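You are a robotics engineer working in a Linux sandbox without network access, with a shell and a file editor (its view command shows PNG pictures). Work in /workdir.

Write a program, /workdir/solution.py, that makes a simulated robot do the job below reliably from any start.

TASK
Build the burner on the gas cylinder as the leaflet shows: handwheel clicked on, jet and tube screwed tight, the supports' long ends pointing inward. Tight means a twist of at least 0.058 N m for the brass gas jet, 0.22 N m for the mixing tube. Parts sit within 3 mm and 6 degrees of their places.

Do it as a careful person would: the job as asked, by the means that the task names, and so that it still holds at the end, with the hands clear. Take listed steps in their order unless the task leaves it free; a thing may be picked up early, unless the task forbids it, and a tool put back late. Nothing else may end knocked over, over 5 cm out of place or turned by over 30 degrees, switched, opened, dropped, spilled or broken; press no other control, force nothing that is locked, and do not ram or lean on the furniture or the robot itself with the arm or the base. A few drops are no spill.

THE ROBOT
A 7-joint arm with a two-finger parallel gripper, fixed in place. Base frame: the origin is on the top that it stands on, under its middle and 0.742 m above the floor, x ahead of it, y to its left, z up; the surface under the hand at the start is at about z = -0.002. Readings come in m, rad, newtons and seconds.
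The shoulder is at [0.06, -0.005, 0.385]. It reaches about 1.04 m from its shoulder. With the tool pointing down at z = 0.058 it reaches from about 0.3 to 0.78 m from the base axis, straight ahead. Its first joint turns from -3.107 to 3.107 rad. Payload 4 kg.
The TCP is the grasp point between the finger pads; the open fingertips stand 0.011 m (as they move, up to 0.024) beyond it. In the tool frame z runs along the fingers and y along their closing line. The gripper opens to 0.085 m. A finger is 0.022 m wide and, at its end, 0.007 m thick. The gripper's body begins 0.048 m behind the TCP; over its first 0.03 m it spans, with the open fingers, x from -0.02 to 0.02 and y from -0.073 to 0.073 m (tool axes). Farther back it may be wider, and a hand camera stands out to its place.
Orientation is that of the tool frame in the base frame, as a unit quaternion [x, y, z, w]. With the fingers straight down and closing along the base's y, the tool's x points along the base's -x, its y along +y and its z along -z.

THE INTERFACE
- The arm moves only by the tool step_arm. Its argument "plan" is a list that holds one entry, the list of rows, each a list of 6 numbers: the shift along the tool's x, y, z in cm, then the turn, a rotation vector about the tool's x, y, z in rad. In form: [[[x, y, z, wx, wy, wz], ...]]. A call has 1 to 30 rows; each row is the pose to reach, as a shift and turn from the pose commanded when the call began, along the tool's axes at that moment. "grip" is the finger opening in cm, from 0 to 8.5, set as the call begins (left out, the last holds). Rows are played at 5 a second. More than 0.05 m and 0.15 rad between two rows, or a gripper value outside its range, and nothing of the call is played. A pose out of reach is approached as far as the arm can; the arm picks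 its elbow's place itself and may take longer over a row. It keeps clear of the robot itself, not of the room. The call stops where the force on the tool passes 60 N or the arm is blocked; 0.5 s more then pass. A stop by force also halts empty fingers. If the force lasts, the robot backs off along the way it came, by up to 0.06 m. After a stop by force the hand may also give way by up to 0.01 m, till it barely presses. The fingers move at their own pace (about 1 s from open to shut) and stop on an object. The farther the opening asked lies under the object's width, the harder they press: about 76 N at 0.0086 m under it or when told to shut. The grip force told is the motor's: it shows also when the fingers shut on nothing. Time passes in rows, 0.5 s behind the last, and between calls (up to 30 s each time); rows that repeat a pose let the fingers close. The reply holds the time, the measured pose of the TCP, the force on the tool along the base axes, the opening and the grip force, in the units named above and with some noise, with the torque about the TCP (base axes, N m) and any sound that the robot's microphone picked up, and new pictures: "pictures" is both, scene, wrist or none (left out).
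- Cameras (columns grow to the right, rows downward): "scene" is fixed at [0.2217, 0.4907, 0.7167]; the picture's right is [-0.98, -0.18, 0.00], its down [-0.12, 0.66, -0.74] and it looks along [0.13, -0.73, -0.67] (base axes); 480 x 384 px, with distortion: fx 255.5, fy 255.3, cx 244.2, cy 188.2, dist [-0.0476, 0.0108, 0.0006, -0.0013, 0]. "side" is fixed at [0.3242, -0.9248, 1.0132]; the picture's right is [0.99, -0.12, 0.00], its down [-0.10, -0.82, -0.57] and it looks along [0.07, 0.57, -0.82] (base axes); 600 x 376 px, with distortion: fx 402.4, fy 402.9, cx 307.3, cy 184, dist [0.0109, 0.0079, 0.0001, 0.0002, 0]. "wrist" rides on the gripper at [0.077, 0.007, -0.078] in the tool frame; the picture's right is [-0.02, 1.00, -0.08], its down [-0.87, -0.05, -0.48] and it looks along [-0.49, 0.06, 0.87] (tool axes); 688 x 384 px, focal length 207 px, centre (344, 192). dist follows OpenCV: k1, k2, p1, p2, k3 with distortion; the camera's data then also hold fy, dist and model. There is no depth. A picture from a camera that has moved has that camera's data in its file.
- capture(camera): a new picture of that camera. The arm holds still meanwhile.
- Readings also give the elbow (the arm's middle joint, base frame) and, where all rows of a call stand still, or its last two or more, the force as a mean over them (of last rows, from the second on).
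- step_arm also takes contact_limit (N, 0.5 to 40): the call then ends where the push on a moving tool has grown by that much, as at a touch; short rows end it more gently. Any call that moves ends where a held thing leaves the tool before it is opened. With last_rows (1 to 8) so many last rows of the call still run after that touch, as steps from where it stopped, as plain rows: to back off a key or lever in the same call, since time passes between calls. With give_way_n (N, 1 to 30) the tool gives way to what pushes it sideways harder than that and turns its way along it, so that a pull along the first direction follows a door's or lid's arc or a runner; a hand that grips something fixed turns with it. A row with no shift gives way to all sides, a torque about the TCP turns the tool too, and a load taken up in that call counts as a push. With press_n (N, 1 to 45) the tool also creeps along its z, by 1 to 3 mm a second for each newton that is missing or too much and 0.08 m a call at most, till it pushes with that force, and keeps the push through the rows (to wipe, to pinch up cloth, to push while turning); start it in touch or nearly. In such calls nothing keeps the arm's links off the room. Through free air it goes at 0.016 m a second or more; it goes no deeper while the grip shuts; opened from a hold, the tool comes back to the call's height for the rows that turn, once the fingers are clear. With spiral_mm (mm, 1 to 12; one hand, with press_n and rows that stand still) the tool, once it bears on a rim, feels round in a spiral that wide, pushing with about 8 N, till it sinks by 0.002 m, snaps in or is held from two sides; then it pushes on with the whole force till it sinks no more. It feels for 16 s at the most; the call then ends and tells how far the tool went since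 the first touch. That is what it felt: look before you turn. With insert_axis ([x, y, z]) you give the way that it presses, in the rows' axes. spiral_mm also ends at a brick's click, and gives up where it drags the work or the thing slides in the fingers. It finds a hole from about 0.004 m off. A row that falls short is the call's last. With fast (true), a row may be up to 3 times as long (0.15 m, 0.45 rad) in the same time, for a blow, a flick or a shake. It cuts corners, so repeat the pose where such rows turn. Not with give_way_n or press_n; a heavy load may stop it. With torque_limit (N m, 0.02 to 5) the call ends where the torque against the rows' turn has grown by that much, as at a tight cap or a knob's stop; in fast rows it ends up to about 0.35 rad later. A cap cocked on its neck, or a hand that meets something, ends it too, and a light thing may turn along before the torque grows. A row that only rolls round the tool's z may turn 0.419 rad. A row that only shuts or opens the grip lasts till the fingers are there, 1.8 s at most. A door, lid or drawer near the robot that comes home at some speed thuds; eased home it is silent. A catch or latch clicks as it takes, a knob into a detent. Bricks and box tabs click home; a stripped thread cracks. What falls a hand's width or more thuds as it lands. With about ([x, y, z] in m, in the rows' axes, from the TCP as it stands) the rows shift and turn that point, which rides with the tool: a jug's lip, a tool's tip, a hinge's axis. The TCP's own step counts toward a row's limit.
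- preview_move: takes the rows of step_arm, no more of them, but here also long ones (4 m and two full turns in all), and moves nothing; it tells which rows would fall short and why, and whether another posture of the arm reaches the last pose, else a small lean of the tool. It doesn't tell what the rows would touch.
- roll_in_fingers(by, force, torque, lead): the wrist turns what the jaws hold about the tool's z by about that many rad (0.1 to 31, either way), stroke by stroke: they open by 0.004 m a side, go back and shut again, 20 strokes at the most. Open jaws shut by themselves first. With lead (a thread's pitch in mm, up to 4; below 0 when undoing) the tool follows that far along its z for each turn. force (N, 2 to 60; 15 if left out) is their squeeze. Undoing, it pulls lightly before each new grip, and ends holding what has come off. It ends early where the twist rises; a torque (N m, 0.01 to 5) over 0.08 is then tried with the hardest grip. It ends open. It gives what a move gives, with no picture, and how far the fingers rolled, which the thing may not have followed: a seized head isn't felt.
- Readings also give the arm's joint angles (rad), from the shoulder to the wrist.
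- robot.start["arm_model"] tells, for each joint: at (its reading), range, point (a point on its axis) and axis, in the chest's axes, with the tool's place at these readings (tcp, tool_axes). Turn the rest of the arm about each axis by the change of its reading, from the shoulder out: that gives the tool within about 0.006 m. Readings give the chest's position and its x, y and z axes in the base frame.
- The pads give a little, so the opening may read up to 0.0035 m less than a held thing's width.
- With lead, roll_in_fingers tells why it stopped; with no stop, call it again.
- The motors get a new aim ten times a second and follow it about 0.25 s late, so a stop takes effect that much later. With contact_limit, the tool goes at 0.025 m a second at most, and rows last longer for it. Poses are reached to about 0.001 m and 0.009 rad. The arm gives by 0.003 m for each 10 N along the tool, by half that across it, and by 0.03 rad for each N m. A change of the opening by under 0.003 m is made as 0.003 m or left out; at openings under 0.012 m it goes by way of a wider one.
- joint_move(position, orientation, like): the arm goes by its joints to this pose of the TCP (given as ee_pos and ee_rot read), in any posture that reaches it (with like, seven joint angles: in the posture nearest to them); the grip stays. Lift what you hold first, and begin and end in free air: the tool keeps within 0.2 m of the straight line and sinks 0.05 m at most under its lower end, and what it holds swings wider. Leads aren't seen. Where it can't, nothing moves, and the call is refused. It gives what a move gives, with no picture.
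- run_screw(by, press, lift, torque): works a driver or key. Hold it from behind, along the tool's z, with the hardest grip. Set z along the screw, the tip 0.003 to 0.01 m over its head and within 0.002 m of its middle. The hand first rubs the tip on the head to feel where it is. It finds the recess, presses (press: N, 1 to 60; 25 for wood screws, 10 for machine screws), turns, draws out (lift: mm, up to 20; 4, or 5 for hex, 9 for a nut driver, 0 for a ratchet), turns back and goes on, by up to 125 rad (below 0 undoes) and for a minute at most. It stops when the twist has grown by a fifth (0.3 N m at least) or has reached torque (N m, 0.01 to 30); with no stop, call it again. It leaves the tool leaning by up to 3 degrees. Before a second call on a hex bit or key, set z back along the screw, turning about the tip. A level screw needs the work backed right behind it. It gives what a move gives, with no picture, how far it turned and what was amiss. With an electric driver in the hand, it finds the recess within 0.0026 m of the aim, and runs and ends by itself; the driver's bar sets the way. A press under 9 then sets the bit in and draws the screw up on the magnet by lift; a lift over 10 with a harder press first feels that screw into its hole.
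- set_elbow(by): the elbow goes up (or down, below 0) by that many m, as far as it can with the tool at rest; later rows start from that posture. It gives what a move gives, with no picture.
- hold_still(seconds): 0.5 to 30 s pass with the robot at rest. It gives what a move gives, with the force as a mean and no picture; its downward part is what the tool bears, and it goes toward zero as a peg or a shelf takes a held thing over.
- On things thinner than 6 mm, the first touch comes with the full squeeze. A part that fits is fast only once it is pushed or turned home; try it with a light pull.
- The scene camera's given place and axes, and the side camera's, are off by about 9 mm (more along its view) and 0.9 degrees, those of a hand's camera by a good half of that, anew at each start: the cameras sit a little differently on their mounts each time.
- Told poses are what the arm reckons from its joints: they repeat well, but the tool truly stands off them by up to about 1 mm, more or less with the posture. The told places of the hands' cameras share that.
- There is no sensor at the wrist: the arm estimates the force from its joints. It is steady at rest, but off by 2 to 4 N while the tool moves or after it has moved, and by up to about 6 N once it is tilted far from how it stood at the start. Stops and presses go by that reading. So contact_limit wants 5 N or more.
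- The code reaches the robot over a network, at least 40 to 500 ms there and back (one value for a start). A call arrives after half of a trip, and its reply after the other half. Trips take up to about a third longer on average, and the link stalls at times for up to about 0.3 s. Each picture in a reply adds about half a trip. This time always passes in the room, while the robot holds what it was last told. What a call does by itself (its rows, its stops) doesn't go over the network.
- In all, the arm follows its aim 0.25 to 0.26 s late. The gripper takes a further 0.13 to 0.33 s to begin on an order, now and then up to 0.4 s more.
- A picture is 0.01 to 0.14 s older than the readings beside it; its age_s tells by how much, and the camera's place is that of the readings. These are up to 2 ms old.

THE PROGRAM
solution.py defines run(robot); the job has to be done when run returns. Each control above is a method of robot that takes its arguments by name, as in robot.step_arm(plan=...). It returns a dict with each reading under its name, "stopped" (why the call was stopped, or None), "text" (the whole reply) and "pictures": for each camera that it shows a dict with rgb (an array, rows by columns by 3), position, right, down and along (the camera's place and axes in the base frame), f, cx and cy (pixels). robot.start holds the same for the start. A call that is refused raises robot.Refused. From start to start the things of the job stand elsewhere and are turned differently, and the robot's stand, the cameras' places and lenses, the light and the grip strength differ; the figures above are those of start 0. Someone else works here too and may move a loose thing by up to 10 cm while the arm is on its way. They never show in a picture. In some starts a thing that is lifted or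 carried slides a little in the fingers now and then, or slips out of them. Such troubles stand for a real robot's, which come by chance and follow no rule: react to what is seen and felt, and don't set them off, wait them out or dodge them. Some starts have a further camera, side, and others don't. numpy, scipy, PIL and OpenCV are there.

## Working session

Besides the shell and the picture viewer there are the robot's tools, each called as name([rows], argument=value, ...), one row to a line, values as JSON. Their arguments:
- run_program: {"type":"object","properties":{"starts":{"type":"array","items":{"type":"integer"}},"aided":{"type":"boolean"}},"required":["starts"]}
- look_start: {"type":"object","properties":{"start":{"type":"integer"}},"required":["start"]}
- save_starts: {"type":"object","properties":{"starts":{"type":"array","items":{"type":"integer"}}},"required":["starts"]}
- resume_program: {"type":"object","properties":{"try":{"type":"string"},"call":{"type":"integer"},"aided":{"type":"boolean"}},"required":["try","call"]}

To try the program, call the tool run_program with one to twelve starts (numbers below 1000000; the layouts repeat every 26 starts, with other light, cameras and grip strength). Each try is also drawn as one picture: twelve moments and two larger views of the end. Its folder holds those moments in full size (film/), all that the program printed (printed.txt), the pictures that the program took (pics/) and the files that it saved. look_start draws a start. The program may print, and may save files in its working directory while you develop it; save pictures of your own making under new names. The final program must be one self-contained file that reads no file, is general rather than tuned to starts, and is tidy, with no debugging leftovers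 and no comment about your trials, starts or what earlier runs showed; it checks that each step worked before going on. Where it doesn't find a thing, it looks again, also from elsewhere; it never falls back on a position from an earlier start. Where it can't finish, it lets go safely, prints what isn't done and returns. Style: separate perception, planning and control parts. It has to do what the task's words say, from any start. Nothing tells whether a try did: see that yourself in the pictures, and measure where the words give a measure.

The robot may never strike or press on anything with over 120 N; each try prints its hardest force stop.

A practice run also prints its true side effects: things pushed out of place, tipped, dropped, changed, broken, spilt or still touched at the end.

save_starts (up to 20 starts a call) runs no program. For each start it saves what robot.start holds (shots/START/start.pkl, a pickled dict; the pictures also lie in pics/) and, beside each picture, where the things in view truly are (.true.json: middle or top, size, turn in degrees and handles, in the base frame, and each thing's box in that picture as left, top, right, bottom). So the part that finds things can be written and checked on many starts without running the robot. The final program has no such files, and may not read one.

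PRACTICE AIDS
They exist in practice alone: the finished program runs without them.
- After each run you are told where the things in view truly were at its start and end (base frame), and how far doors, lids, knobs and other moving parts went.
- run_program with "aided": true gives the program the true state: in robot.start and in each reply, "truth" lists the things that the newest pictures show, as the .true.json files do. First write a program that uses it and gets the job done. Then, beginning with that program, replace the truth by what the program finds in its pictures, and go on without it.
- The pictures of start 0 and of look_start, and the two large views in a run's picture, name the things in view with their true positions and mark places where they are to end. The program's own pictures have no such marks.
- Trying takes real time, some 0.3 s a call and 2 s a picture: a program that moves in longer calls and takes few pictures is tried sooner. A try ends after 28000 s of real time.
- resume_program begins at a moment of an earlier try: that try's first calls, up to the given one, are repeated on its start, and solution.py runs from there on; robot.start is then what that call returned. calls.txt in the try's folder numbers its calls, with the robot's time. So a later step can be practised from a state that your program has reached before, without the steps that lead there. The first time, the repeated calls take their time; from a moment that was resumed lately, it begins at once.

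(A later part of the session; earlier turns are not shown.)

View /workdir/dev/m_side0.png

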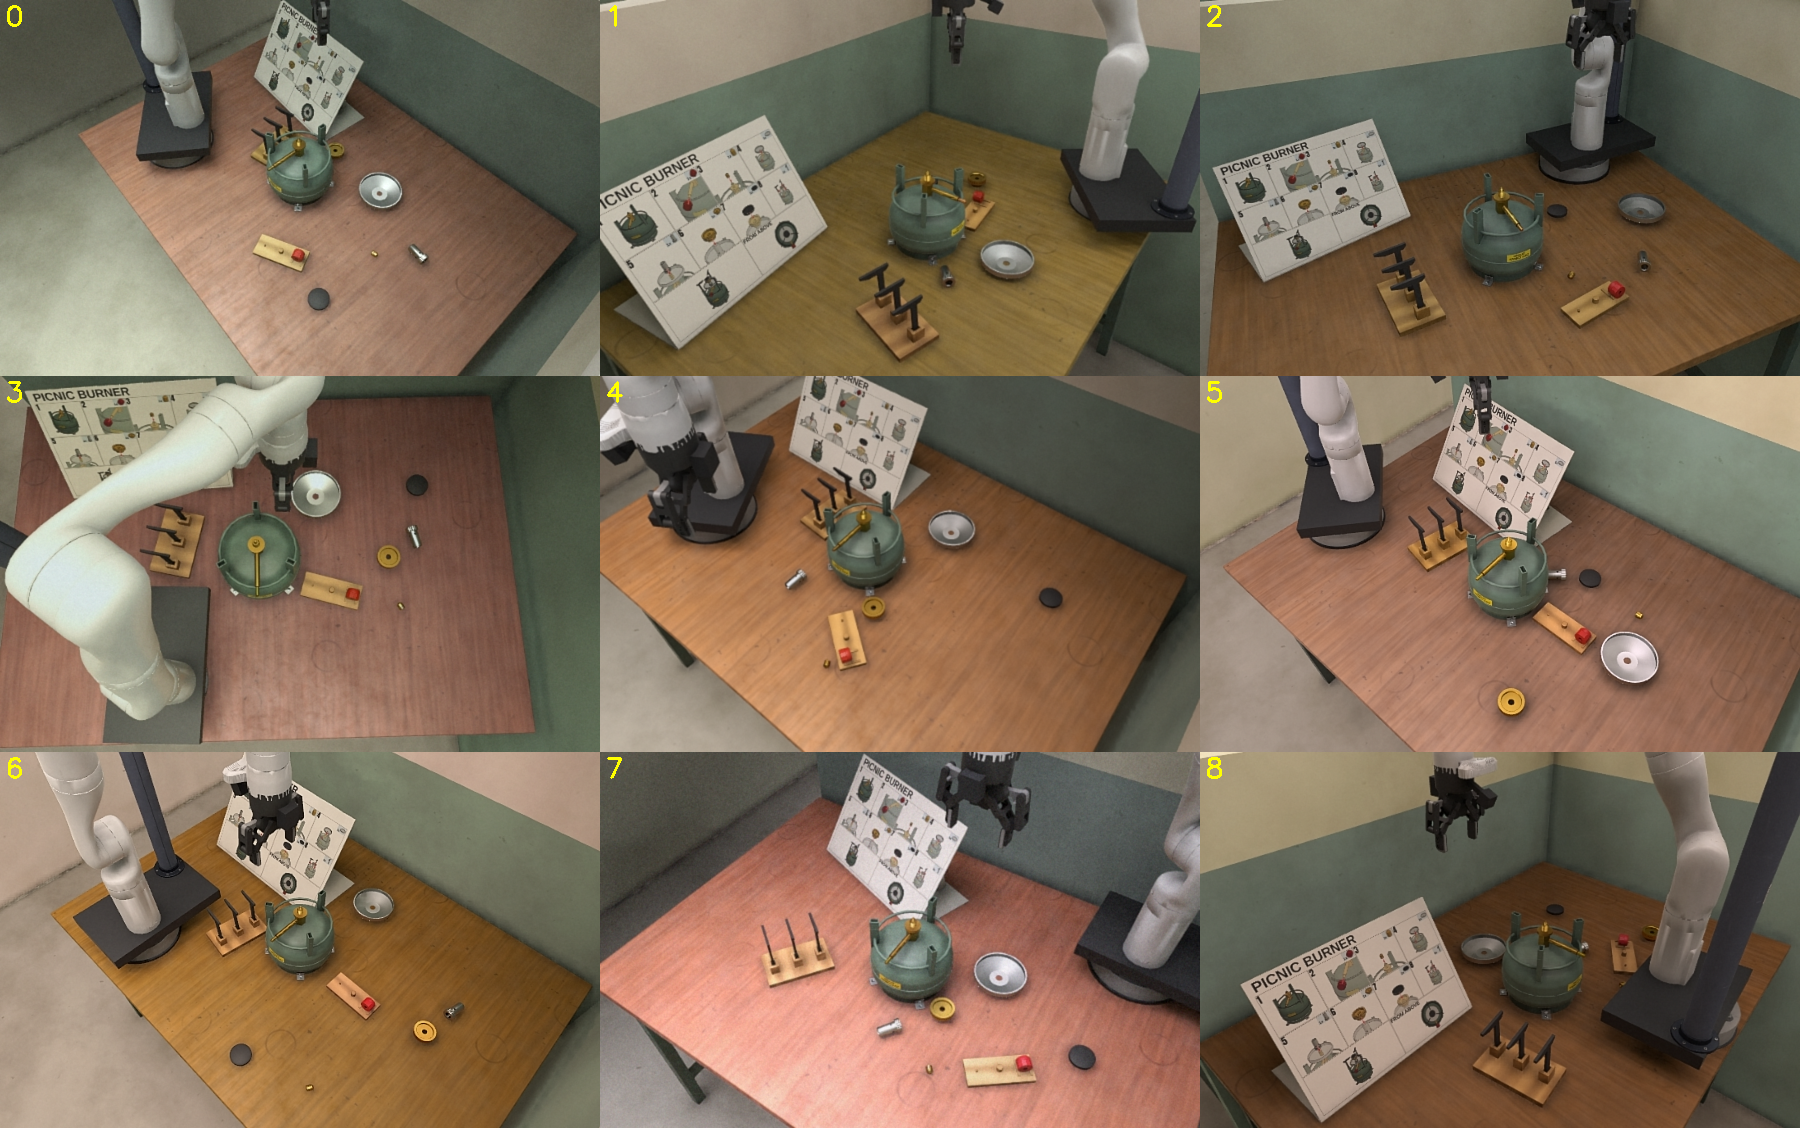

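View /workdir/dev/m_side1.png

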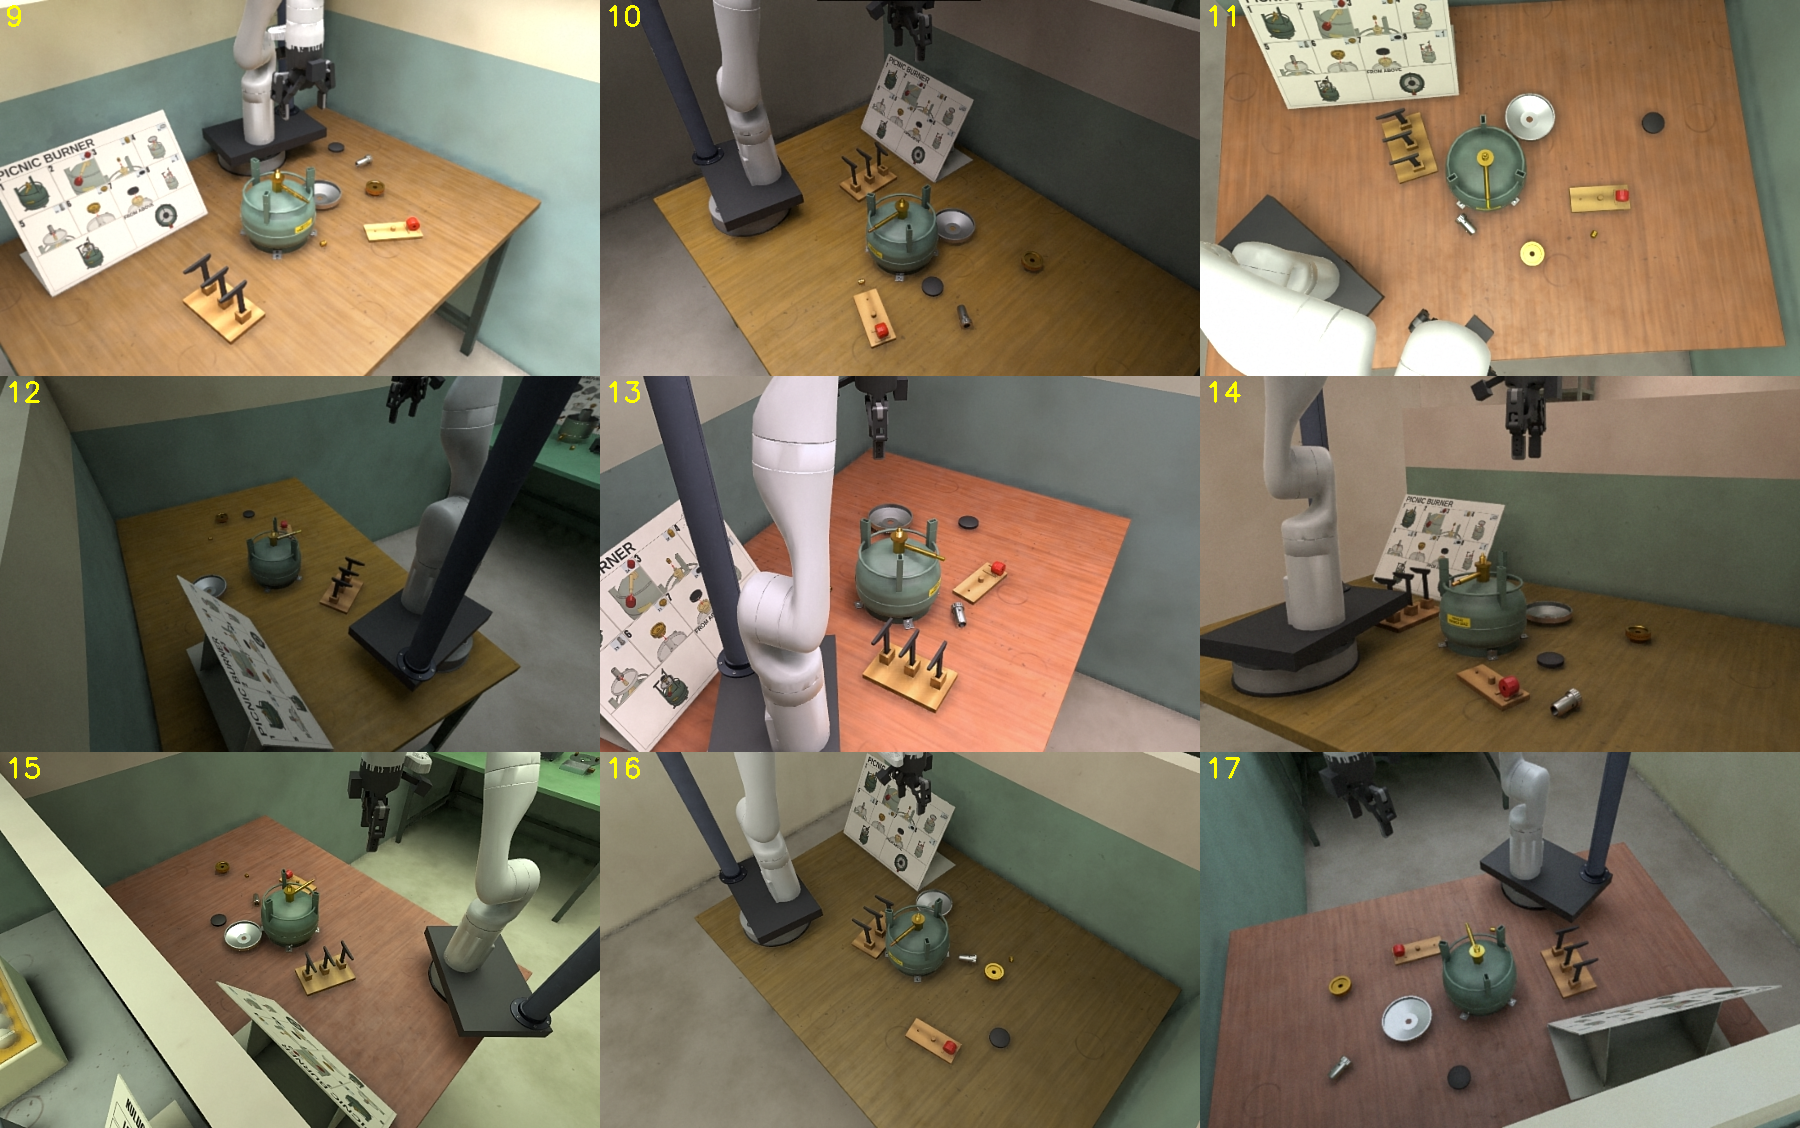

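View /workdir/dev/m_side2.png

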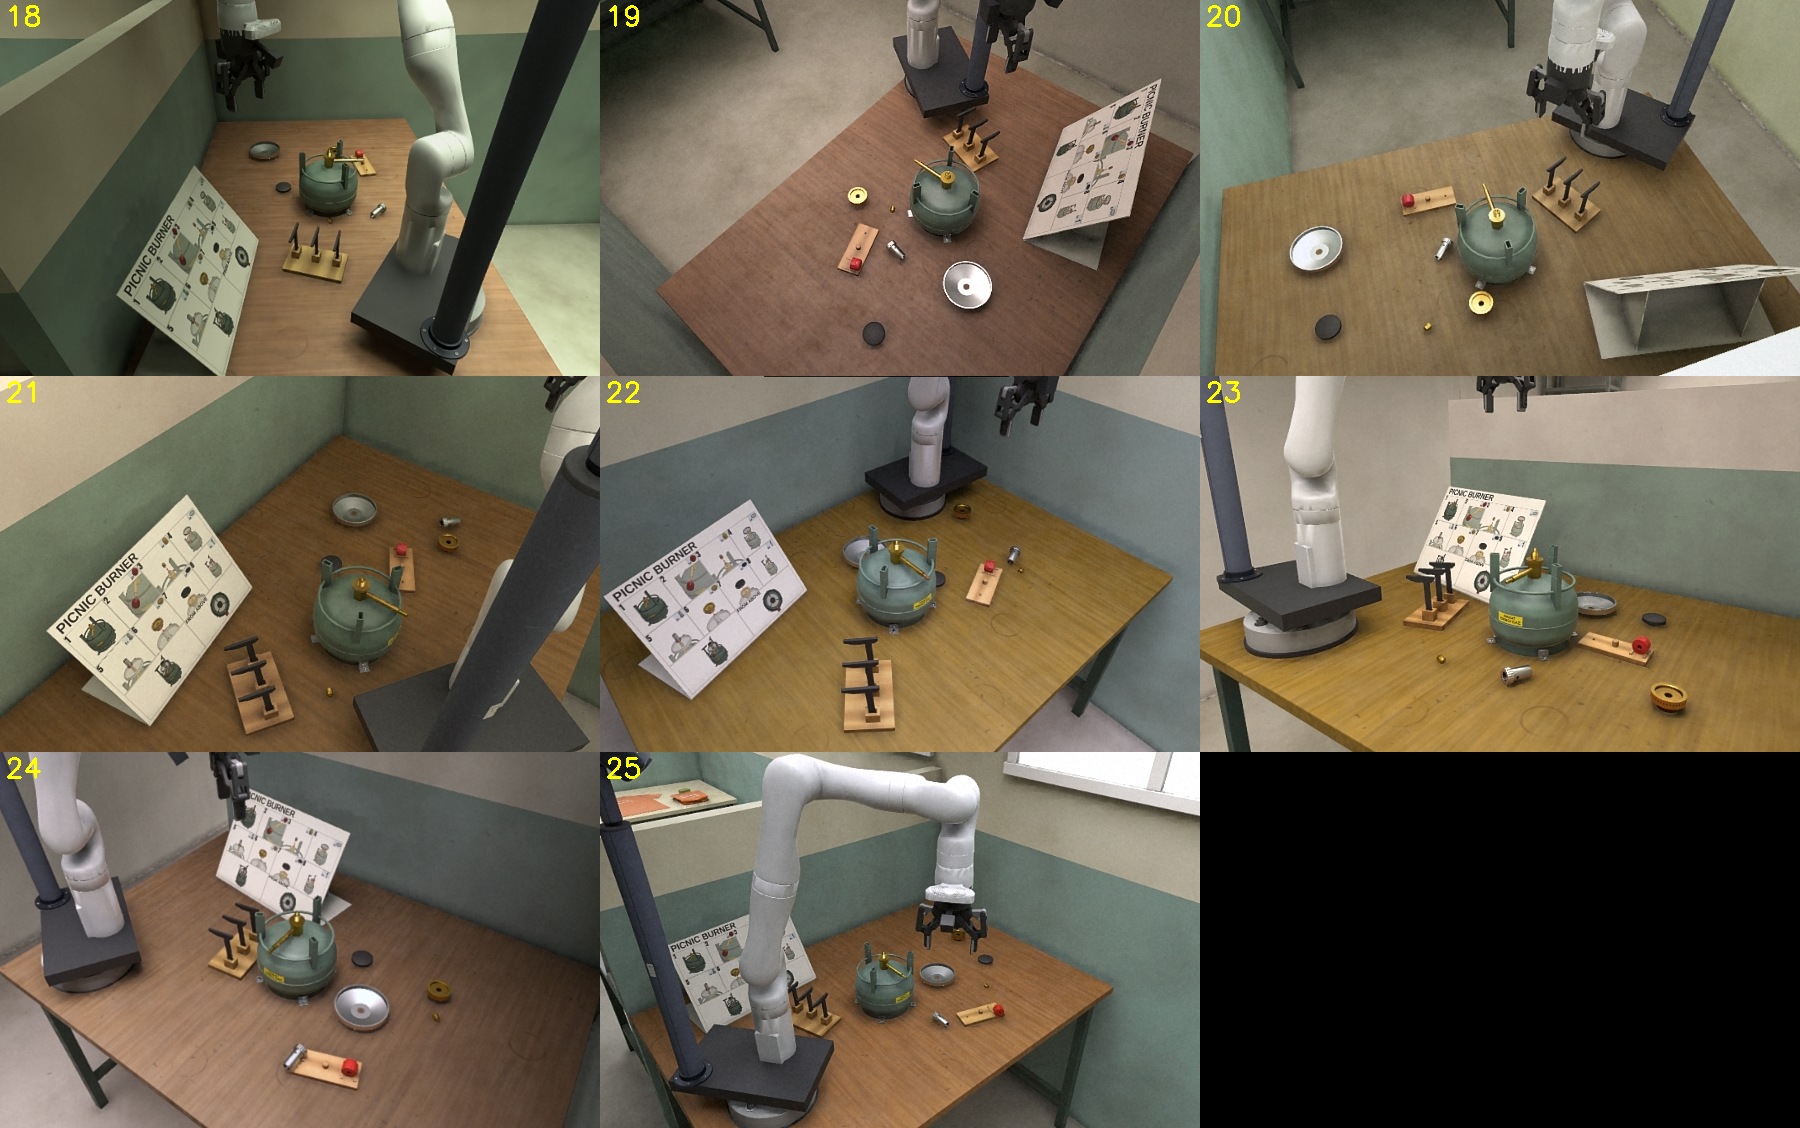

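```bash
cd /workdir; sed -n '128,400p' dev/survey.txt | grep -v 'pan support\|leaflet' | sed 's/\[[-0-9., ]*\] *$//' | sed 's/0\.0/.0/g; s/, /,/g; s/  */ /g' | cut -c1-150
```

```text
 black burner c [0.897,.059,.007] [.054,.054,.016] -127.0 0 
 brass burner h [0.933,0.173,.012] [.054,.054,.026] -144.0 0 
 mixing tube [0.638,.042,.023] [.03,.028,.051] 137.0 94 
 red handwheel [0.709,-.001,.025] [.031,.03,.023] 153.0 90 
 wind shield [0.574,0.419,.011] [0.12,0.12,.024] 13.0 0 
== 13 [0.221,0.4032,0.4188] [-.002,1.0,.0,.0] [('scene',(384,480),206.5),('wrist',(384,688),171.6),('side',(376,600),512.4)]
 black burner c [0.516,0.706,.005] [.058,.058,.017] 153.0 0 
 brass burner h [0.269,0.591,.011] [.058,.058,.028] -135.0 0 
 brass gas jet [0.105,0.464,.004] [.015,.014,.018] -134.0 90 
 mixing tube [0.407,0.333,.011] [.032,.03,.055] 1.0 94 
 red handwheel [0.536,0.474,.025] [.034,.032,.025] -137.0 92 
 wind shield [0.291,0.738,.01] [0.13,0.13,.026] -94.0 0 
== 14 [0.4529,.0798,0.425] [.0,1.0,.0,.0] [('scene',(384,480),188.1),('wrist',(384,688),178.0),('side',(376,600),467.3)]
 black burner c [0.478,0.175,.003] [.057,.057,.017] -2.0 0 
 brass burner h [0.639,0.359,.009] [.057,.057,.028] 21.0 0 
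 brass gas jet [0.303,0.35,.002] [.015,.014,.018] 121.0 90 
 mixing tube [0.546,.014,.009] [.031,.03,.054] -29.0 94 
 parts board [0.4,.042,.008] [0.147,.063,.026] -33.0 0 
 red handwheel [0.445,.014,.023] [.033,.032,.025] 147.0 90 
 wind shield [0.405,0.426,.008] [0.128,0.128,.026] 78.0 0 
== 15 [0.3748,-.0384,0.4805] [.0,1.0,.0,.001] [('scene',(384,480),183.3),('wrist',(384,688),208.2),('side',(376,600),343.3)]
 black burner c [0.796,-0.251,.0] [.055,.055,.016] 143.0 0 
 brass burner h [0.821,-0.538,.005] [.055,.055,.027] 121.0 0 
 brass gas jet [0.721,-0.5,-.002] [.014,.014,.017] 4.0 90 
 mixing tube [0.671,-0.353,.005] [.031,.029,.052] 9.0 94 
 red handwheel [0.555,-0.481,.018] [.032,.031,.024] 14.0 90 
 wind shield [0.701,-0.172,.004] [0.124,0.124,.025] -66.0 0 
== 16 [0.4246,-0.1826,0.3984] [.0,1.0,.0,.0] [('scene',(384,480),183.4),('wrist',(384,688),191.1),('side',(376,600),377.3)]
 black burner c [0.341,-0.743,.006] [.056,.056,.016] 24.0 0 
 brass burner h [0.461,-0.58,.011] [.056,.056,.027] -113.0 0 
 brass gas jet [0.545,-0.572,.004] [.015,.014,.017] -36.0 90 
 mixing tube [0.43,-0.494,.011] [.031,.029,.053] -137.0 94 
 red handwheel [0.206,-0.692,.025] [.033,.031,.024] 114.0 90 
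 slotted block [0.25,-0.253,.017] [0.102,0.165,.039] -68.0 0 
 wind shield [0.474,-0.256,.01] [0.126,0.126,.025] -13.0 0 
== 17 [0.454,-.0738,0.4657] [.0,1.0,.0,.0] [('scene',(384,480),268.0),('wrist',(384,688),203.6),('side',(376,600),417.2)]
 black burner c [0.619,0.253,-.001] [.054,.054,.016] -96.0 0 
 brass burner h [0.644,-0.156,.004] [.054,.054,.026] 166.0 0 
 brass gas jet [0.238,.02,-.002] [.014,.013,.017] 33.0 90 
 mixing tube [0.78,.022,.004] [.03,.029,.052] 94.0 94 
 red handwheel [0.473,-0.12,.017] [.032,.03,.023] 148.0 90 
 wind shield [0.596,.051,.003] [0.122,0.122,.024] 161.0 0 
== 18 [0.4683,.088,0.4468] [.001,1.0,.0,.001] [('scene',(384,480),214.7),('wrist',(384,688),170.4),('side',(376,600),370.7)]
 black burner c [0.586,-0.187,.003] [.055,.055,.016] 151.0 0 
 brass burner h [0.548,-0.493,.008] [.055,.055,.027] -14.0 0 
 brass gas jet [0.357,-0.117,.001] [.014,.014,.017] 8.0 90 
 mixing tube [0.247,-0.237,.008] [.031,.029,.053] 166.0 94 
 red handwheel [0.451,-0.515,.022] [.033,.031,.024] 136.0 90 
 wind shield [0.797,-0.355,.007] [0.124,0.124,.025] 82.0 0 
== 19 [.0374,0.418,0.4529] [.001,1.0,.0,.001] [('scene',(384,480),207.2),('wrist',(384,688),198.6),('side',(376,600),394.9)]
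 black burner c [0.424,0.772,.001] [.054,.054,.016] -62.0 0 
 brass burner h [0.375,0.393,.006] [.054,.054,.026] 33.0 0 
 brass gas jet [0.29,0.458,-.001] [.014,.013,.017] 154.0 90 
 mixing tube [0.315,0.584,.006] [.03,.028,.051] -154.0 94 
 red handwheel [0.426,0.596,.019] [.032,.03,.023] -122.0 90 
 wind shield [0.169,0.727,.005] [0.122,0.122,.024] -114.0 0 
== 20 [0.43,.045,0.4169] [.001,1.0,.001,.001] [('scene',(384,480),224.3),('wrist',(384,688),192.8),('side',(376,600),473.2)]
 black burner c [0.904,-0.243,.006] [.055,.055,.016] 55.0 0 
 brass burner h [0.676,.013,.011] [.055,.055,.027] -128.0 0 
 brass gas jet [0.784,-.06,.005] [.014,.013,.017] 8.0 90 
 mixing tube [0.608,-0.151,.011] [.03,.029,.052] 98.0 94 
 red handwheel [0.55,-0.313,.025] [.032,.031,.024] 14.0 90 
 slotted block [0.314,.034,.017] [.099,0.161,.038] -13.0 0 
 wind shield [0.779,-0.409,.01] [0.123,0.123,.025] -136.0 0 
== 21 [0.4111,-0.343,0.4233] [-.001,1.0,-.001,.001] [('scene',(384,480),253.9),('wrist',(384,688),169.6),('side',(376,600),475.2)]
 black burner c [0.515,.098,.003] [.055,.055,.016] 72.0 0 
 brass burner h [0.473,-0.216,.008] [.055,.055,.027] -128.0 0 
 brass gas jet [0.187,0.233,.001] [.014,.014,.017] -103.0 90 
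 mixing tube [0.546,-0.265,.008] [.03,.029,.052] -4.0 94 
 red handwheel [0.487,-.084,.021] [.032,.031,.024] 155.0 90 
 wind shield [0.677,-.036,.007] [0.123,0.123,.025] -105.0 0 
== 22 [0.4423,-.0694,0.4426] [.0,1.0,.0,.0] [('scene',(384,480),196.5),('wrist',(384,688),170.1),('side',(376,600),460.1)]
 black burner c [0.352,-0.193,-.001] [.058,.058,.017] 66.0 0 
 brass burner h [0.167,.074,.004] [.058,.058,.028] -99.0 0 
 brass gas jet [0.465,.028,-.003] [.015,.014,.018] -164.0 90 
 mixing tube [0.413,.049,.004] [.032,.03,.055] 27.0 94 
 parts board [0.445,-.096,.003] [0.149,.064,.026] 121.0 0 
 red handwheel [0.417,-.052,.018] [.034,.032,.025] -59.0 90 
 wind shield [0.15,-0.29,.003] [0.129,0.129,.026] 131.0 0 
== 23 [0.3592,-0.2862,0.4871] [.0,1.0,.001,-.001] [('scene',(384,480),187.2),('wrist',(384,688),166.3),('side',(376,600),416.8)]
 black burner c [0.58,-0.584,.0] [.057,.057,.017] -62.0 0 
 brass burner h [0.27,-0.729,.005] [.057,.057,.027] -65.0 0 
 brass gas jet [0.115,-0.334,-.002] [.015,.014,.018] -14.0 90 
 mixing tube [0.165,-0.489,.005] [.031,.03,.054] 69.0 94 
 red handwheel [0.399,-0.628,.019] [.033,.032,.024] 94.0 90 
 wind shield [0.553,-0.426,.004] [0.127,0.127,.025] -66.0 0 
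== 24 [0.3458,-0.266,0.4979] [.0,1.0,.0,-.001] [('scene',(384,480),208.9),('wrist',(384,688),208.9),('side',(376,600),463.0)]
 black burner c [0.655,-0.29,.007] [.057,.057,.017] -154.0 0 
 brass burner h [0.764,-0.469,.012] [.057,.057,.027] -47.0 0 
 brass gas jet [0.716,-0.529,.005] [.015,.014,.018] -1.0 90 
 mixing tube [0.363,-0.506,.024] [.031,.03,.054] -61.0 95 
 red handwheel [0.458,-0.576,.026] [.033,.032,.025] 14.0 90 
 wind shield [0.566,-0.437,.011] [0.128,0.128,.026] -173.0 0 
== 25 [.0788,-0.4338,0.4627] [.0,1.0,.0,.0] [('scene',(384,480),222.7),('wrist',(384,688),197.4),('side',(376,600),498.2)]
 black burner c [0.74,-0.501,.006] [.055,.055,.016] -146.0 0 
 brass burner h [0.879,-0.385,.011] [.055,.055,.026] -19.0 0 
 brass gas jet [0.581,-0.513,.005] [.014,.013,.017] 132.0 90 
 mixing tube [0.365,-0.388,.011] [.03,.029,.052] -37.0 94 
 red handwheel [0.433,-0.559,.024] [.032,.031,.024] 106.0 90 
 wind shield [0.599,-0.343,.01] [0.123,0.123,.025] 162.0 0 
```

```bash
cd /workdir; cat > dev/base0.py <<'E'
import numpy as np, cv2, pickle
from scipy.spatial.transform import Rotation as Rot
def unit(v):
    v=np.asarray(v,float); return v/np.linalg.norm(v)
class A:
    def __init__(s,robot):
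        s.r=robot; s.last=robot.start; s.n=0
        s.p,s.R=s.meas()
        w=robot.start['pictures'].get('wrist') or s.snap('init')
        s.cR=s.R.T@np.array([w['right'],w['down'],w['along']]).T
        s.cR=Rot.from_matrix(s.cR).as_matrix()
        s.cp=s.R.T@(np.array(w['position'])-s.p)
    def meas(s):
        return np.array(s.last['ee_pos']),Rot.from_quat(s.last['ee_rot']).as_matrix()
    def go(s,p,R=None,step=0.045,rstep=0.14,hold=0,**kw):
        R=s.R if R is None else R; p=np.asarray(p,float)
        while True:
            d=s.R.T@(p-s.p); w=Rot.from_matrix(s.R.T@R).as_rotvec()
            n=int(max(1,np.ceil(np.linalg.norm(d)/step),np.ceil(np.linalg.norm(w)/rstep)))
            m=min(n,30-hold)
            rows=[[*(d*100*k/n),*(w*k/n)] for k in range(1,m+1)]
            if m==n: rows+= [rows[-1]]*hold
            s.last=s.r.step_arm(plan=[[[float(x) for x in r] for r in rows]],**kw)
            s.p=s.p+s.R@d*m/n; s.R=s.R@Rot.from_rotvec(w*m/n).as_matrix()
            mp,mR=s.meas()
            if s.last['stopped'] or np.linalg.norm(mp-s.p)>0.01:
                print('STOP',s.last['text']); s.p,s.R=mp,mR; return s.last
            if m==n: return s.last
    def jm(s,p,R,like=None):
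        kw={} if like is None else {'like':[float(x) for x in like]}
        try: s.last=s.r.joint_move(position=[float(x) for x in p],orientation=[float(x) for x in Rot.from_matrix(R).as_quat()],**kw)
        except s.r.Refused as e:
            print('REFUSED',e); return False
        s.p,s.R=s.meas(); return True
    def campose(s,c,t,down):
        a=unit(np.array(t)-c); r=unit(np.cross(down,a)); d=np.cross(a,r)
        R=np.array([r,d,a]).T@s.cR.T
        return np.array(c)-R@s.cp,R
    def snap(s,name,cam='wrist'):
        o=s.r.capture(camera=cam); w=dict(o['pictures'][cam])
        w['ee_pos']=o.get('ee_pos',s.last['ee_pos']); w['ee_rot']=o.get('ee_rot',s.last['ee_rot']); w['gap']=o.get('finger_gap')
        pickle.dump(w,open(f'{s.n:03d}_{name}.pkl','wb')); s.n+=1
        s.lastcap=o
        return w
E
cat dev/base0.py > solution.py; cat >> solution.py <<'E'
def run(robot):
    a=A(robot)
    print([m for m in dir(robot) if not m.startswith('_')])
    c=np.array([0.447,0.156,0.128]); ex=np.array([0.515,-0.857,0]); n=np.array([-0.857*.81,-0.515*.81,.587]); up=np.cross(n,ex)
    print(up)
    p,R=a.campose(c+n*0.22+up*0.02,c+up*0.0,up)
    o=a.go(p+[0,0,0.1],R); print(o['text'])
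    o=a.go(p,R); print(o['text'],p); a.snap('leaf'); print(a.lastcap['text'], a.lastcap.keys())
    for dx,du in [(-0.1,0.06),(0.0,0.06),(0.1,0.06),(0.1,0.0),(-0.1,0.0),(-0.1,-0.05)]:
        p,R=a.campose(c+n*0.125+up*du+ex*dx,c+up*du+ex*dx,up)
        a.go(p,R); a.snap('leafc')
    a.go(a.p+n*0.05+[0,0,0.2])
E
```

```text
(no output)
```

run_program(starts=[0], aided=true)

```text
start 0: the program ran to its end; ended at 16 s after 16 calls; force stops 0; side effects: none; picture: runs/004_start0/film.png
truly, at the start (base frame, m): wind shield middle [0.615, -0.287, 0.011], turned -41.0 degrees; brass burner head middle [0.506, -0.12, 0.012], turned 146.0 degrees; black burner cap middle [0.39, -0.586, 0.007], turned 8.0 degrees; pan support middle [0.281, -0.108, 0.064], turned -42.0 degrees; pan support middle [0.32, -0.065, 0.064], turned -42.0 degrees; pan support middle [0.359, -0.022, 0.064], turned -42.0 degrees; red handwheel middle [0.351, -0.469, 0.026], turned 151.0 degrees; brass gas jet middle [0.559, -0.481, 0.005], turned 48.0 degrees; mixing tube middle [0.672, -0.496, 0.012], turned -152.0 degrees; leaflet middle [0.447, 0.156, 0.128], turned -59.0 degrees; slotted block middle [0.327, -0.072, 0.018], turned -42.0 degrees
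truly, at the end (base frame, m): wind shield middle [0.615, -0.287, 0.011], turned -41.0 degrees; brass burner head middle [0.506, -0.12, 0.012], turned 146.0 degrees; black burner cap middle [0.39, -0.586, 0.007], turned 8.0 degrees; pan support middle [0.281, -0.108, 0.064], turned -42.0 degrees; pan support middle [0.32, -0.065, 0.064], turned -42.0 degrees; pan support middle [0.359, -0.022, 0.064], turned -42.0 degrees; red handwheel middle [0.351, -0.469, 0.026], turned 151.0 degrees; brass gas jet middle [0.559, -0.481, 0.005], turned 48.0 degrees; mixing tube middle [0.672, -0.496, 0.012], turned -152.0 degrees; leaflet middle [0.468, 0.19, 0.128], turned -58.0 degrees; slotted block middle [0.327, -0.072, 0.018], turned -42.0 degrees
['Refused', 'start']
[0.503059   0.302305   0.80973594]
time: 2.5
ee_pos: [0.3959, 0.1098, 0.3249]
ee_rot: [-0.263, 0.949, 0.008, 0.174]
contact_force: [1.1, 2.2, -2.0]
torque: [-0.3, 0.15, 0.01]
finger_gap: 0.0852
finger_force: 0.0
joint angles: [0.323, -0.007, 0.012, 2.227, 0.0, 0.574, -2.913]
elbow: [0.0589, -0.006, 0.806]
joints allow a turn about the tool's z of: [0.0, -5.934]
chest position: [0.0, -0.0001, 0.3848]
chest axes: [[1.0, 0.0, 0.0], [0.0, 1.0, 0.0], [0.0, 0.0, 1.0]]
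time: 3.8
ee_pos: [0.3951, 0.1099, 0.2251]
ee_rot: [-0.263, 0.949, 0.008, 0.174]
contact_force: [0.0, 1.4, -1.0]
torque: [-0.17, 0.03, 0.03]
finger_gap: 0.0852
finger_force: 0.1
joint angles: [0.323, 0.239, 0.01, 2.416, -0.017, 0.14, -2.897]
elbow: [0.1559, 0.0258, 0.794]
joints allow a turn about the tool's z of: [1.396, -6.283]
chest position: [0.0, -0.0001, 0.3848]
chest axes: [[1.0, 0.0, 0.0], [0.0, 1.0, 0.0], [0.0, 0.0, 1.0]] [0.3948364  0.1103963  0.22489441]
taken dict_keys(['stopped', 'text', 'taken', 'truth', 'pictures'])
STOP time: 9.2
ee_pos: [0.5036, 0.0585, 0.1772]
ee_rot: [-0.261, 0.938, 0.022, 0.227]
contact_force: [-16.9, -2.6, 32.9]
torque: [0.12, -0.05, 0.24]
finger_gap: 0.086
finger_force: 1.8
joint angles: [-0.239, 0.555, -0.351, 2.265, -0.33, -0.093, -2.285]
elbow: [0.272, -0.058, 0.744]
joints allow a turn about the tool's z of: [1.92, -6.283]
chest position: [-0.0002, -0.0001, 0.3848]
chest axes: [[1.0, 0.0, 0.0006], [0.0, 1.0, 0.0001], [-0.0006, -0.0001, 1.0]]
STOP time: 10.9
ee_pos: [0.4056, 0.2333, 0.1471]
ee_rot: [-0.257, 0.943, 0.014, 0.21]
contact_force: [-1.1, -0.6, 0.2]
torque: [0.01, -0.02, 0.07]
finger_gap: 0.0856
finger_force: 0.2
joint angles: [0.606, 0.586, -0.126, 2.351, -0.845, -0.29, -2.438]
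elbow: [0.2539, 0.128, 0.736]
joints allow a turn about the tool's z of: [1.047, -6.283]
chest position: [0.0, -0.0001, 0.3848]
chest axes: [[1.0, 0.0, 0.0], [0.0, 1.0, 0.0], [0.0, 0.0, 1.0]]
```

```bash
cd /workdir; ls runs/004_start0 runs/004_start0/pics; cat > dev/mont.py <<'E'
import sys,pickle,cv2,numpy as np
# usage: mont.py out cols scale crop(x0,y0,x1,y1 or -) files...
out,cols,sc,crop=sys.argv[1],int(sys.argv[2]),float(sys.argv[3]),sys.argv[4]
ims=[]
for f in sys.argv[5:]:
    c=crop
    if '@' in f: f,c=f.split('@')
    im=pickle.load(open(f,'rb'))['rgb'][:,:,::-1] if f.endswith('pkl') else cv2.imread(f)
    if c!='-':
        x0,y0,x1,y1=map(int,c.split(',')); im=im[y0:y1,x0:x1]
    im=cv2.resize(np.ascontiguousarray(im),None,fx=sc,fy=sc,interpolation=cv2.INTER_CUBIC if sc>1 else cv2.INTER_AREA)
    if ims and im.shape!=ims[0].shape: im=cv2.resize(im,ims[0].shape[1::-1])
    cv2.putText(im,f.split('/')[-1][:-4],(3,14),0,0.5,(0,255,255),1)
    ims.append(im)
while len(ims)%cols: ims.append(ims[0]*0)
cv2.imwrite(out,np.vstack([np.hstack(ims[i:i+cols]) for i in range(0,len(ims),cols)]))
E
python3 dev/mont.py dev/v.png 1 3.5 130,20,560,340 runs/004_start0/000_leaf.pkl;python3 dev/mont.py dev/v2.png 2 2.5 170,50,520,290 runs/004_start0/00[2-5]_leafc.pkl
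```

```text
runs/004_start0:
000_leaf.pkl
001_leafc.pkl
002_leafc.pkl
003_leafc.pkl
004_leafc.pkl
005_leafc.pkl
006_leafc.pkl
calls.txt
film
film.png
pics
printed.txt
solution.py

runs/004_start0/pics:
000_scene.json
000_scene.png
000_side.json
000_side.png
000_wrist.json
000_wrist.png
003_wrist.json
003_wrist.png
006_wrist.json
006_wrist.png
008_wrist.json
008_wrist.png
010_wrist.json
010_wrist.png
012_wrist.json
012_wrist.png
015_wrist.json
015_wrist.png
017_wrist.json
017_wrist.png
```

View /workdir/dev/v.png

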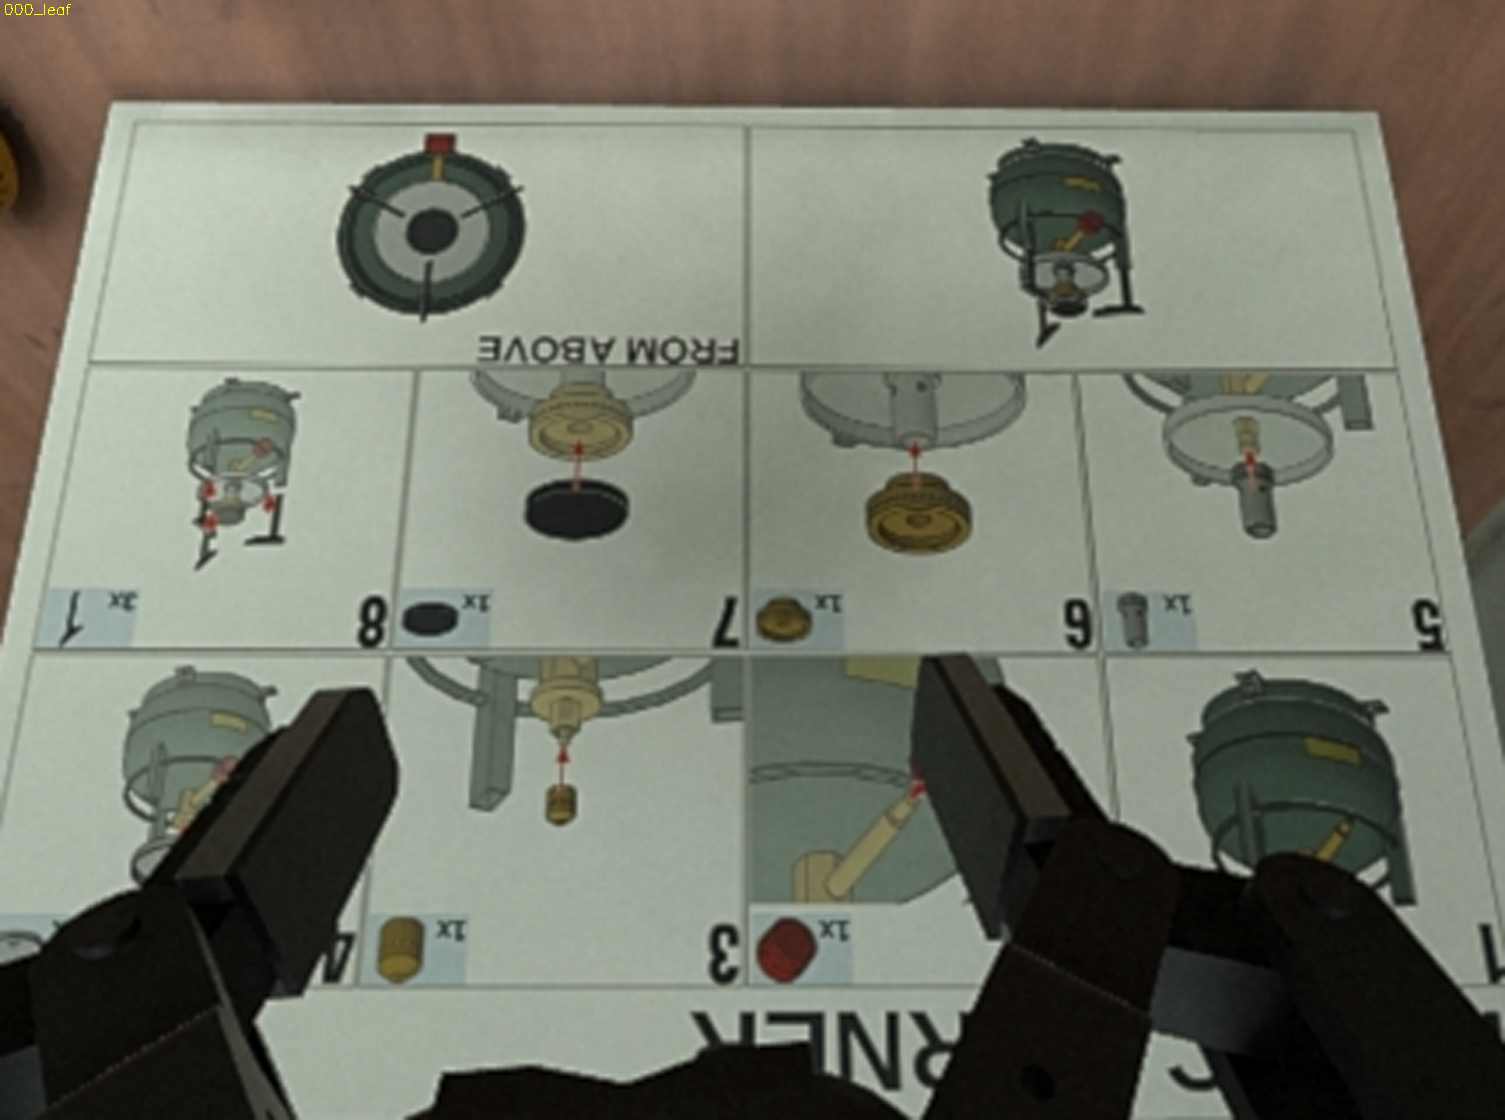

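View /workdir/dev/v2.png

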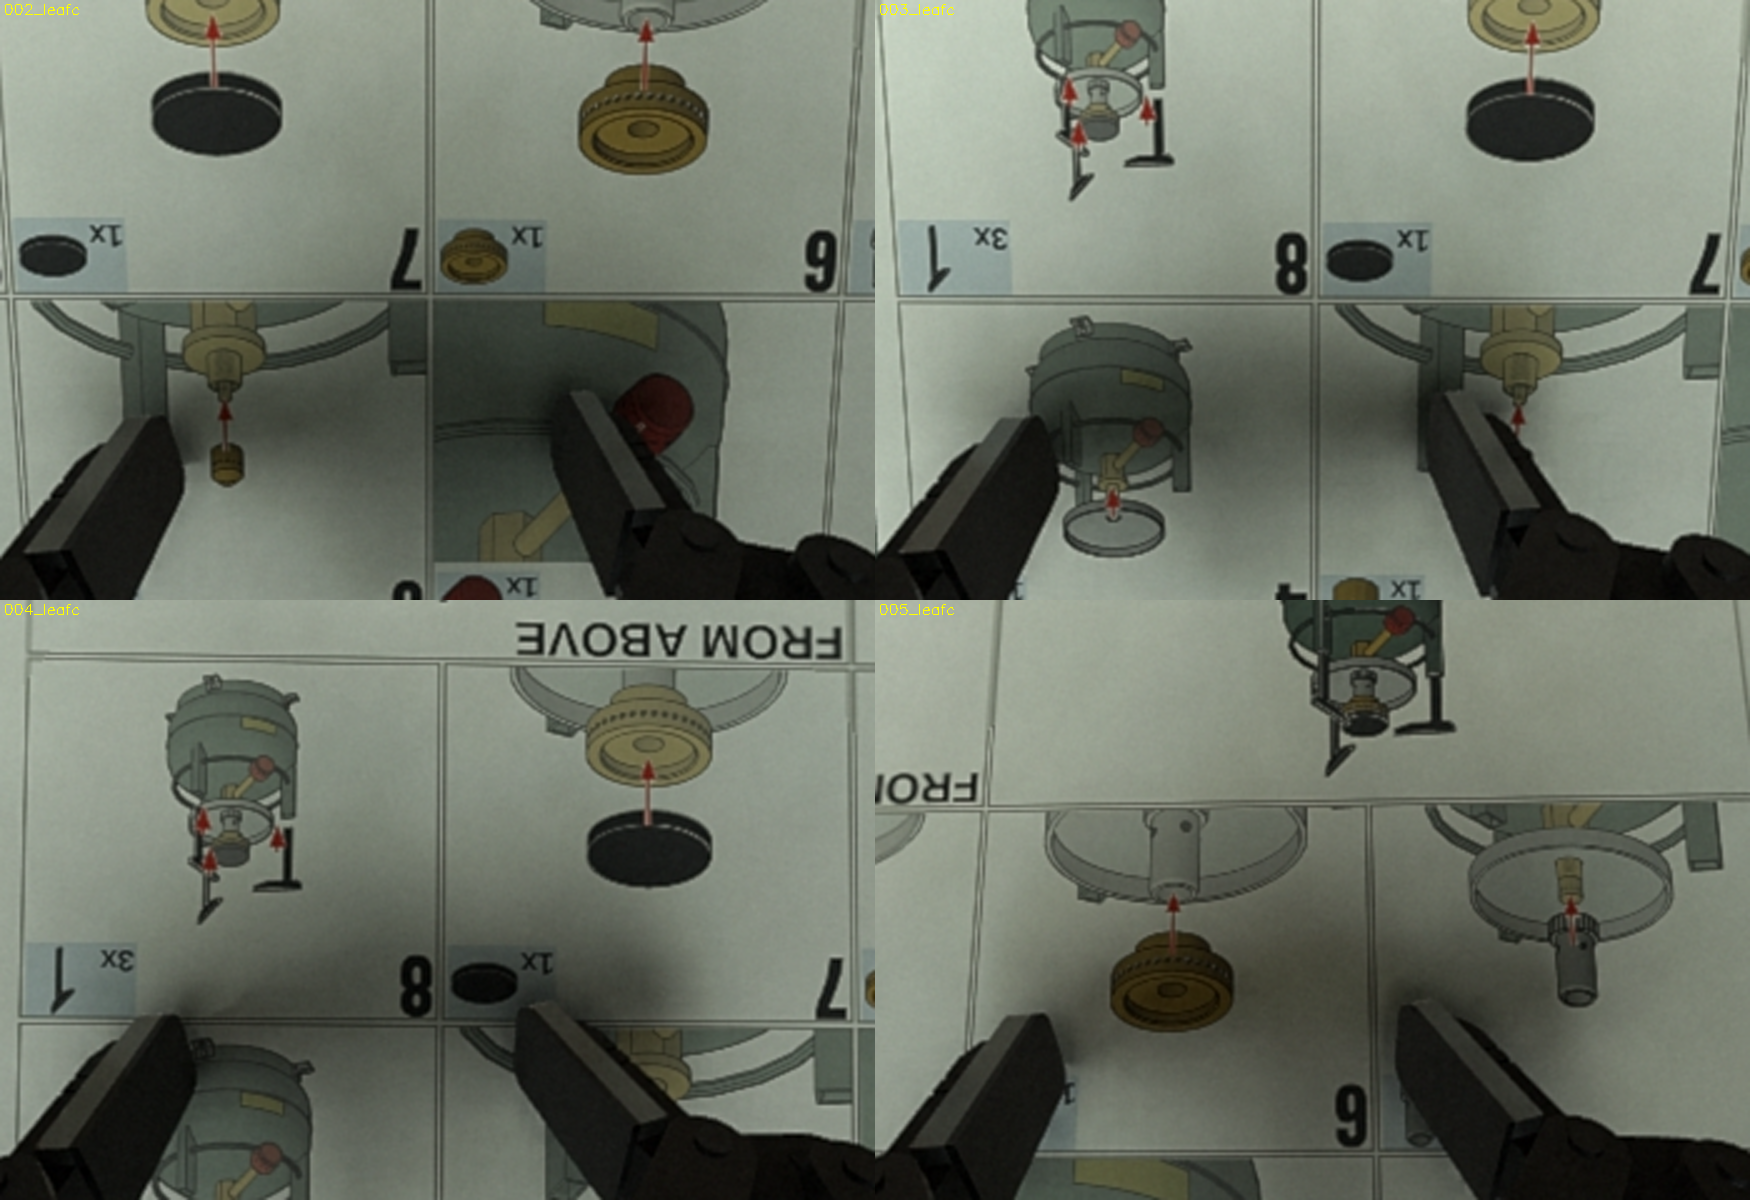

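```bash
cd /workdir; cat > dev/tri.py <<'E'
import numpy as np,pickle
def ray(c,uv):
    d=np.array(c['right'])*(uv[0]-c['cx'])/c['f']+np.array(c['down'])*(uv[1]-c['cy'])/c['f']+np.array(c['along'])
    return np.array(c['position']),d/np.linalg.norm(d)
def tri(rs):
    A=0;b=0
    for o,d in rs:
        M=np.eye(3)-np.outer(d,d);A=A+M;b=b+M@o
    return np.linalg.solve(A,b)
if __name__=='__main__':
    P=pickle.load(open('shots/0/start.pkl','rb'))['pictures']
    print(tri([ray(P['wrist'],(227,77)),ray(P['side'],(298,139)),ray(P['scene'],(234,158))]))
    print(tri([ray(P['wrist'],(163,3)),ray(P['side'],(269,165)),ray(P['scene'],(267,170))]))
E
python3 dev/tri.py; cat runs/004_start0/calls.txt | cut -c1-200 | head -8
cat dev/base0.py > solution.py; cat >> solution.py <<'E'
def run(robot):
    a=A(robot)
    R0=a.R.copy()
    def Rz(t): return Rot.from_euler('z',t,degrees=True).as_matrix()
    def over(name,t,h,yaw,off=0.03):
        R=Rz(yaw)@R0
        a.go(np.array(t)+[0,0,h]-R[:,0]*off,R,hold=1); a.snap(name)
    a.jm(a.p,a.R,like=[0.0,0.2,0.2,1.5,0,1.4,0.2]); print(a.last['text'])
    R0=Rz(180)@R0
    a.jm(a.p,R0,like=[0.0,0.2,0.2,1.5,0,1.4,0.2]); print(a.last['text'])
    V=[0.425,-0.27,0.2]
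    over('valve',V,0.12,-30)
    for y in (-30,-120,-165,60,105):
        over('valve',V,0.045,y,0.0)
    a.go(a.p+[0,0,0.05],Rz(-30)@R0)
    over('sp',[0.33,-0.33,0.17],0.12,30,0.02)
    over('sp',[0.33,-0.33,0.17],0.06,30,0.02)
    over('sp',[0.33,-0.33,0.17],0.06,-60,0.02)
    over('sp',[0.33,-0.33,0.17],0.06,-150,0.0)
    for nm,t,ys in [('wheel',[0.351,-0.469,0.026],(-29,-119,-200)),('cap',[0.39,-0.586,0.007],(-60,)),('jet',[0.559,-0.481,0.005],(48,-42,-132)),('tube',[0.672,-0.496,0.012],(28,-62,-152)),('shield',[0.615,-0.287,0.02],(-150,)),('head',[0.506,-0.12,0.02],(30,))]:
        a.go([a.p[0],a.p[1],0.26]); a.go([t[0],t[1],0.26],Rz(ys[0])@R0)
        for y in ys: over(nm,t,0.04,y,0.0)
    a.go([a.p[0],a.p[1],0.26])
    over('sup',[0.32,-0.065,0.12],0.14,48,0)
    over('sup',[0.34,-0.045,0.12],0.05,48,-0.04)
    a.go([a.p[0],a.p[1],0.3])
E
```

```text
[ 0.38160378 -0.21240288  0.20258313]
[ 0.28837167 -0.26491997  0.15056757]
1 2.5 s step_arm
2 3.8 s step_arm
3 3.9 s capture
4 5.3 s step_arm
5 5.4 s capture
6 6.7 s step_arm
7 6.8 s capture
8 8.0 s step_arm
```

```bash
cd /workdir; sed -i 's/V=\[0.425,-0.27,0.2\]/V=[0.382,-0.212,0.2]/; s/\[0.33,-0.33,0.17\]/[0.285,-0.268,0.165]/g' solution.py
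```

```text
(no output)
```

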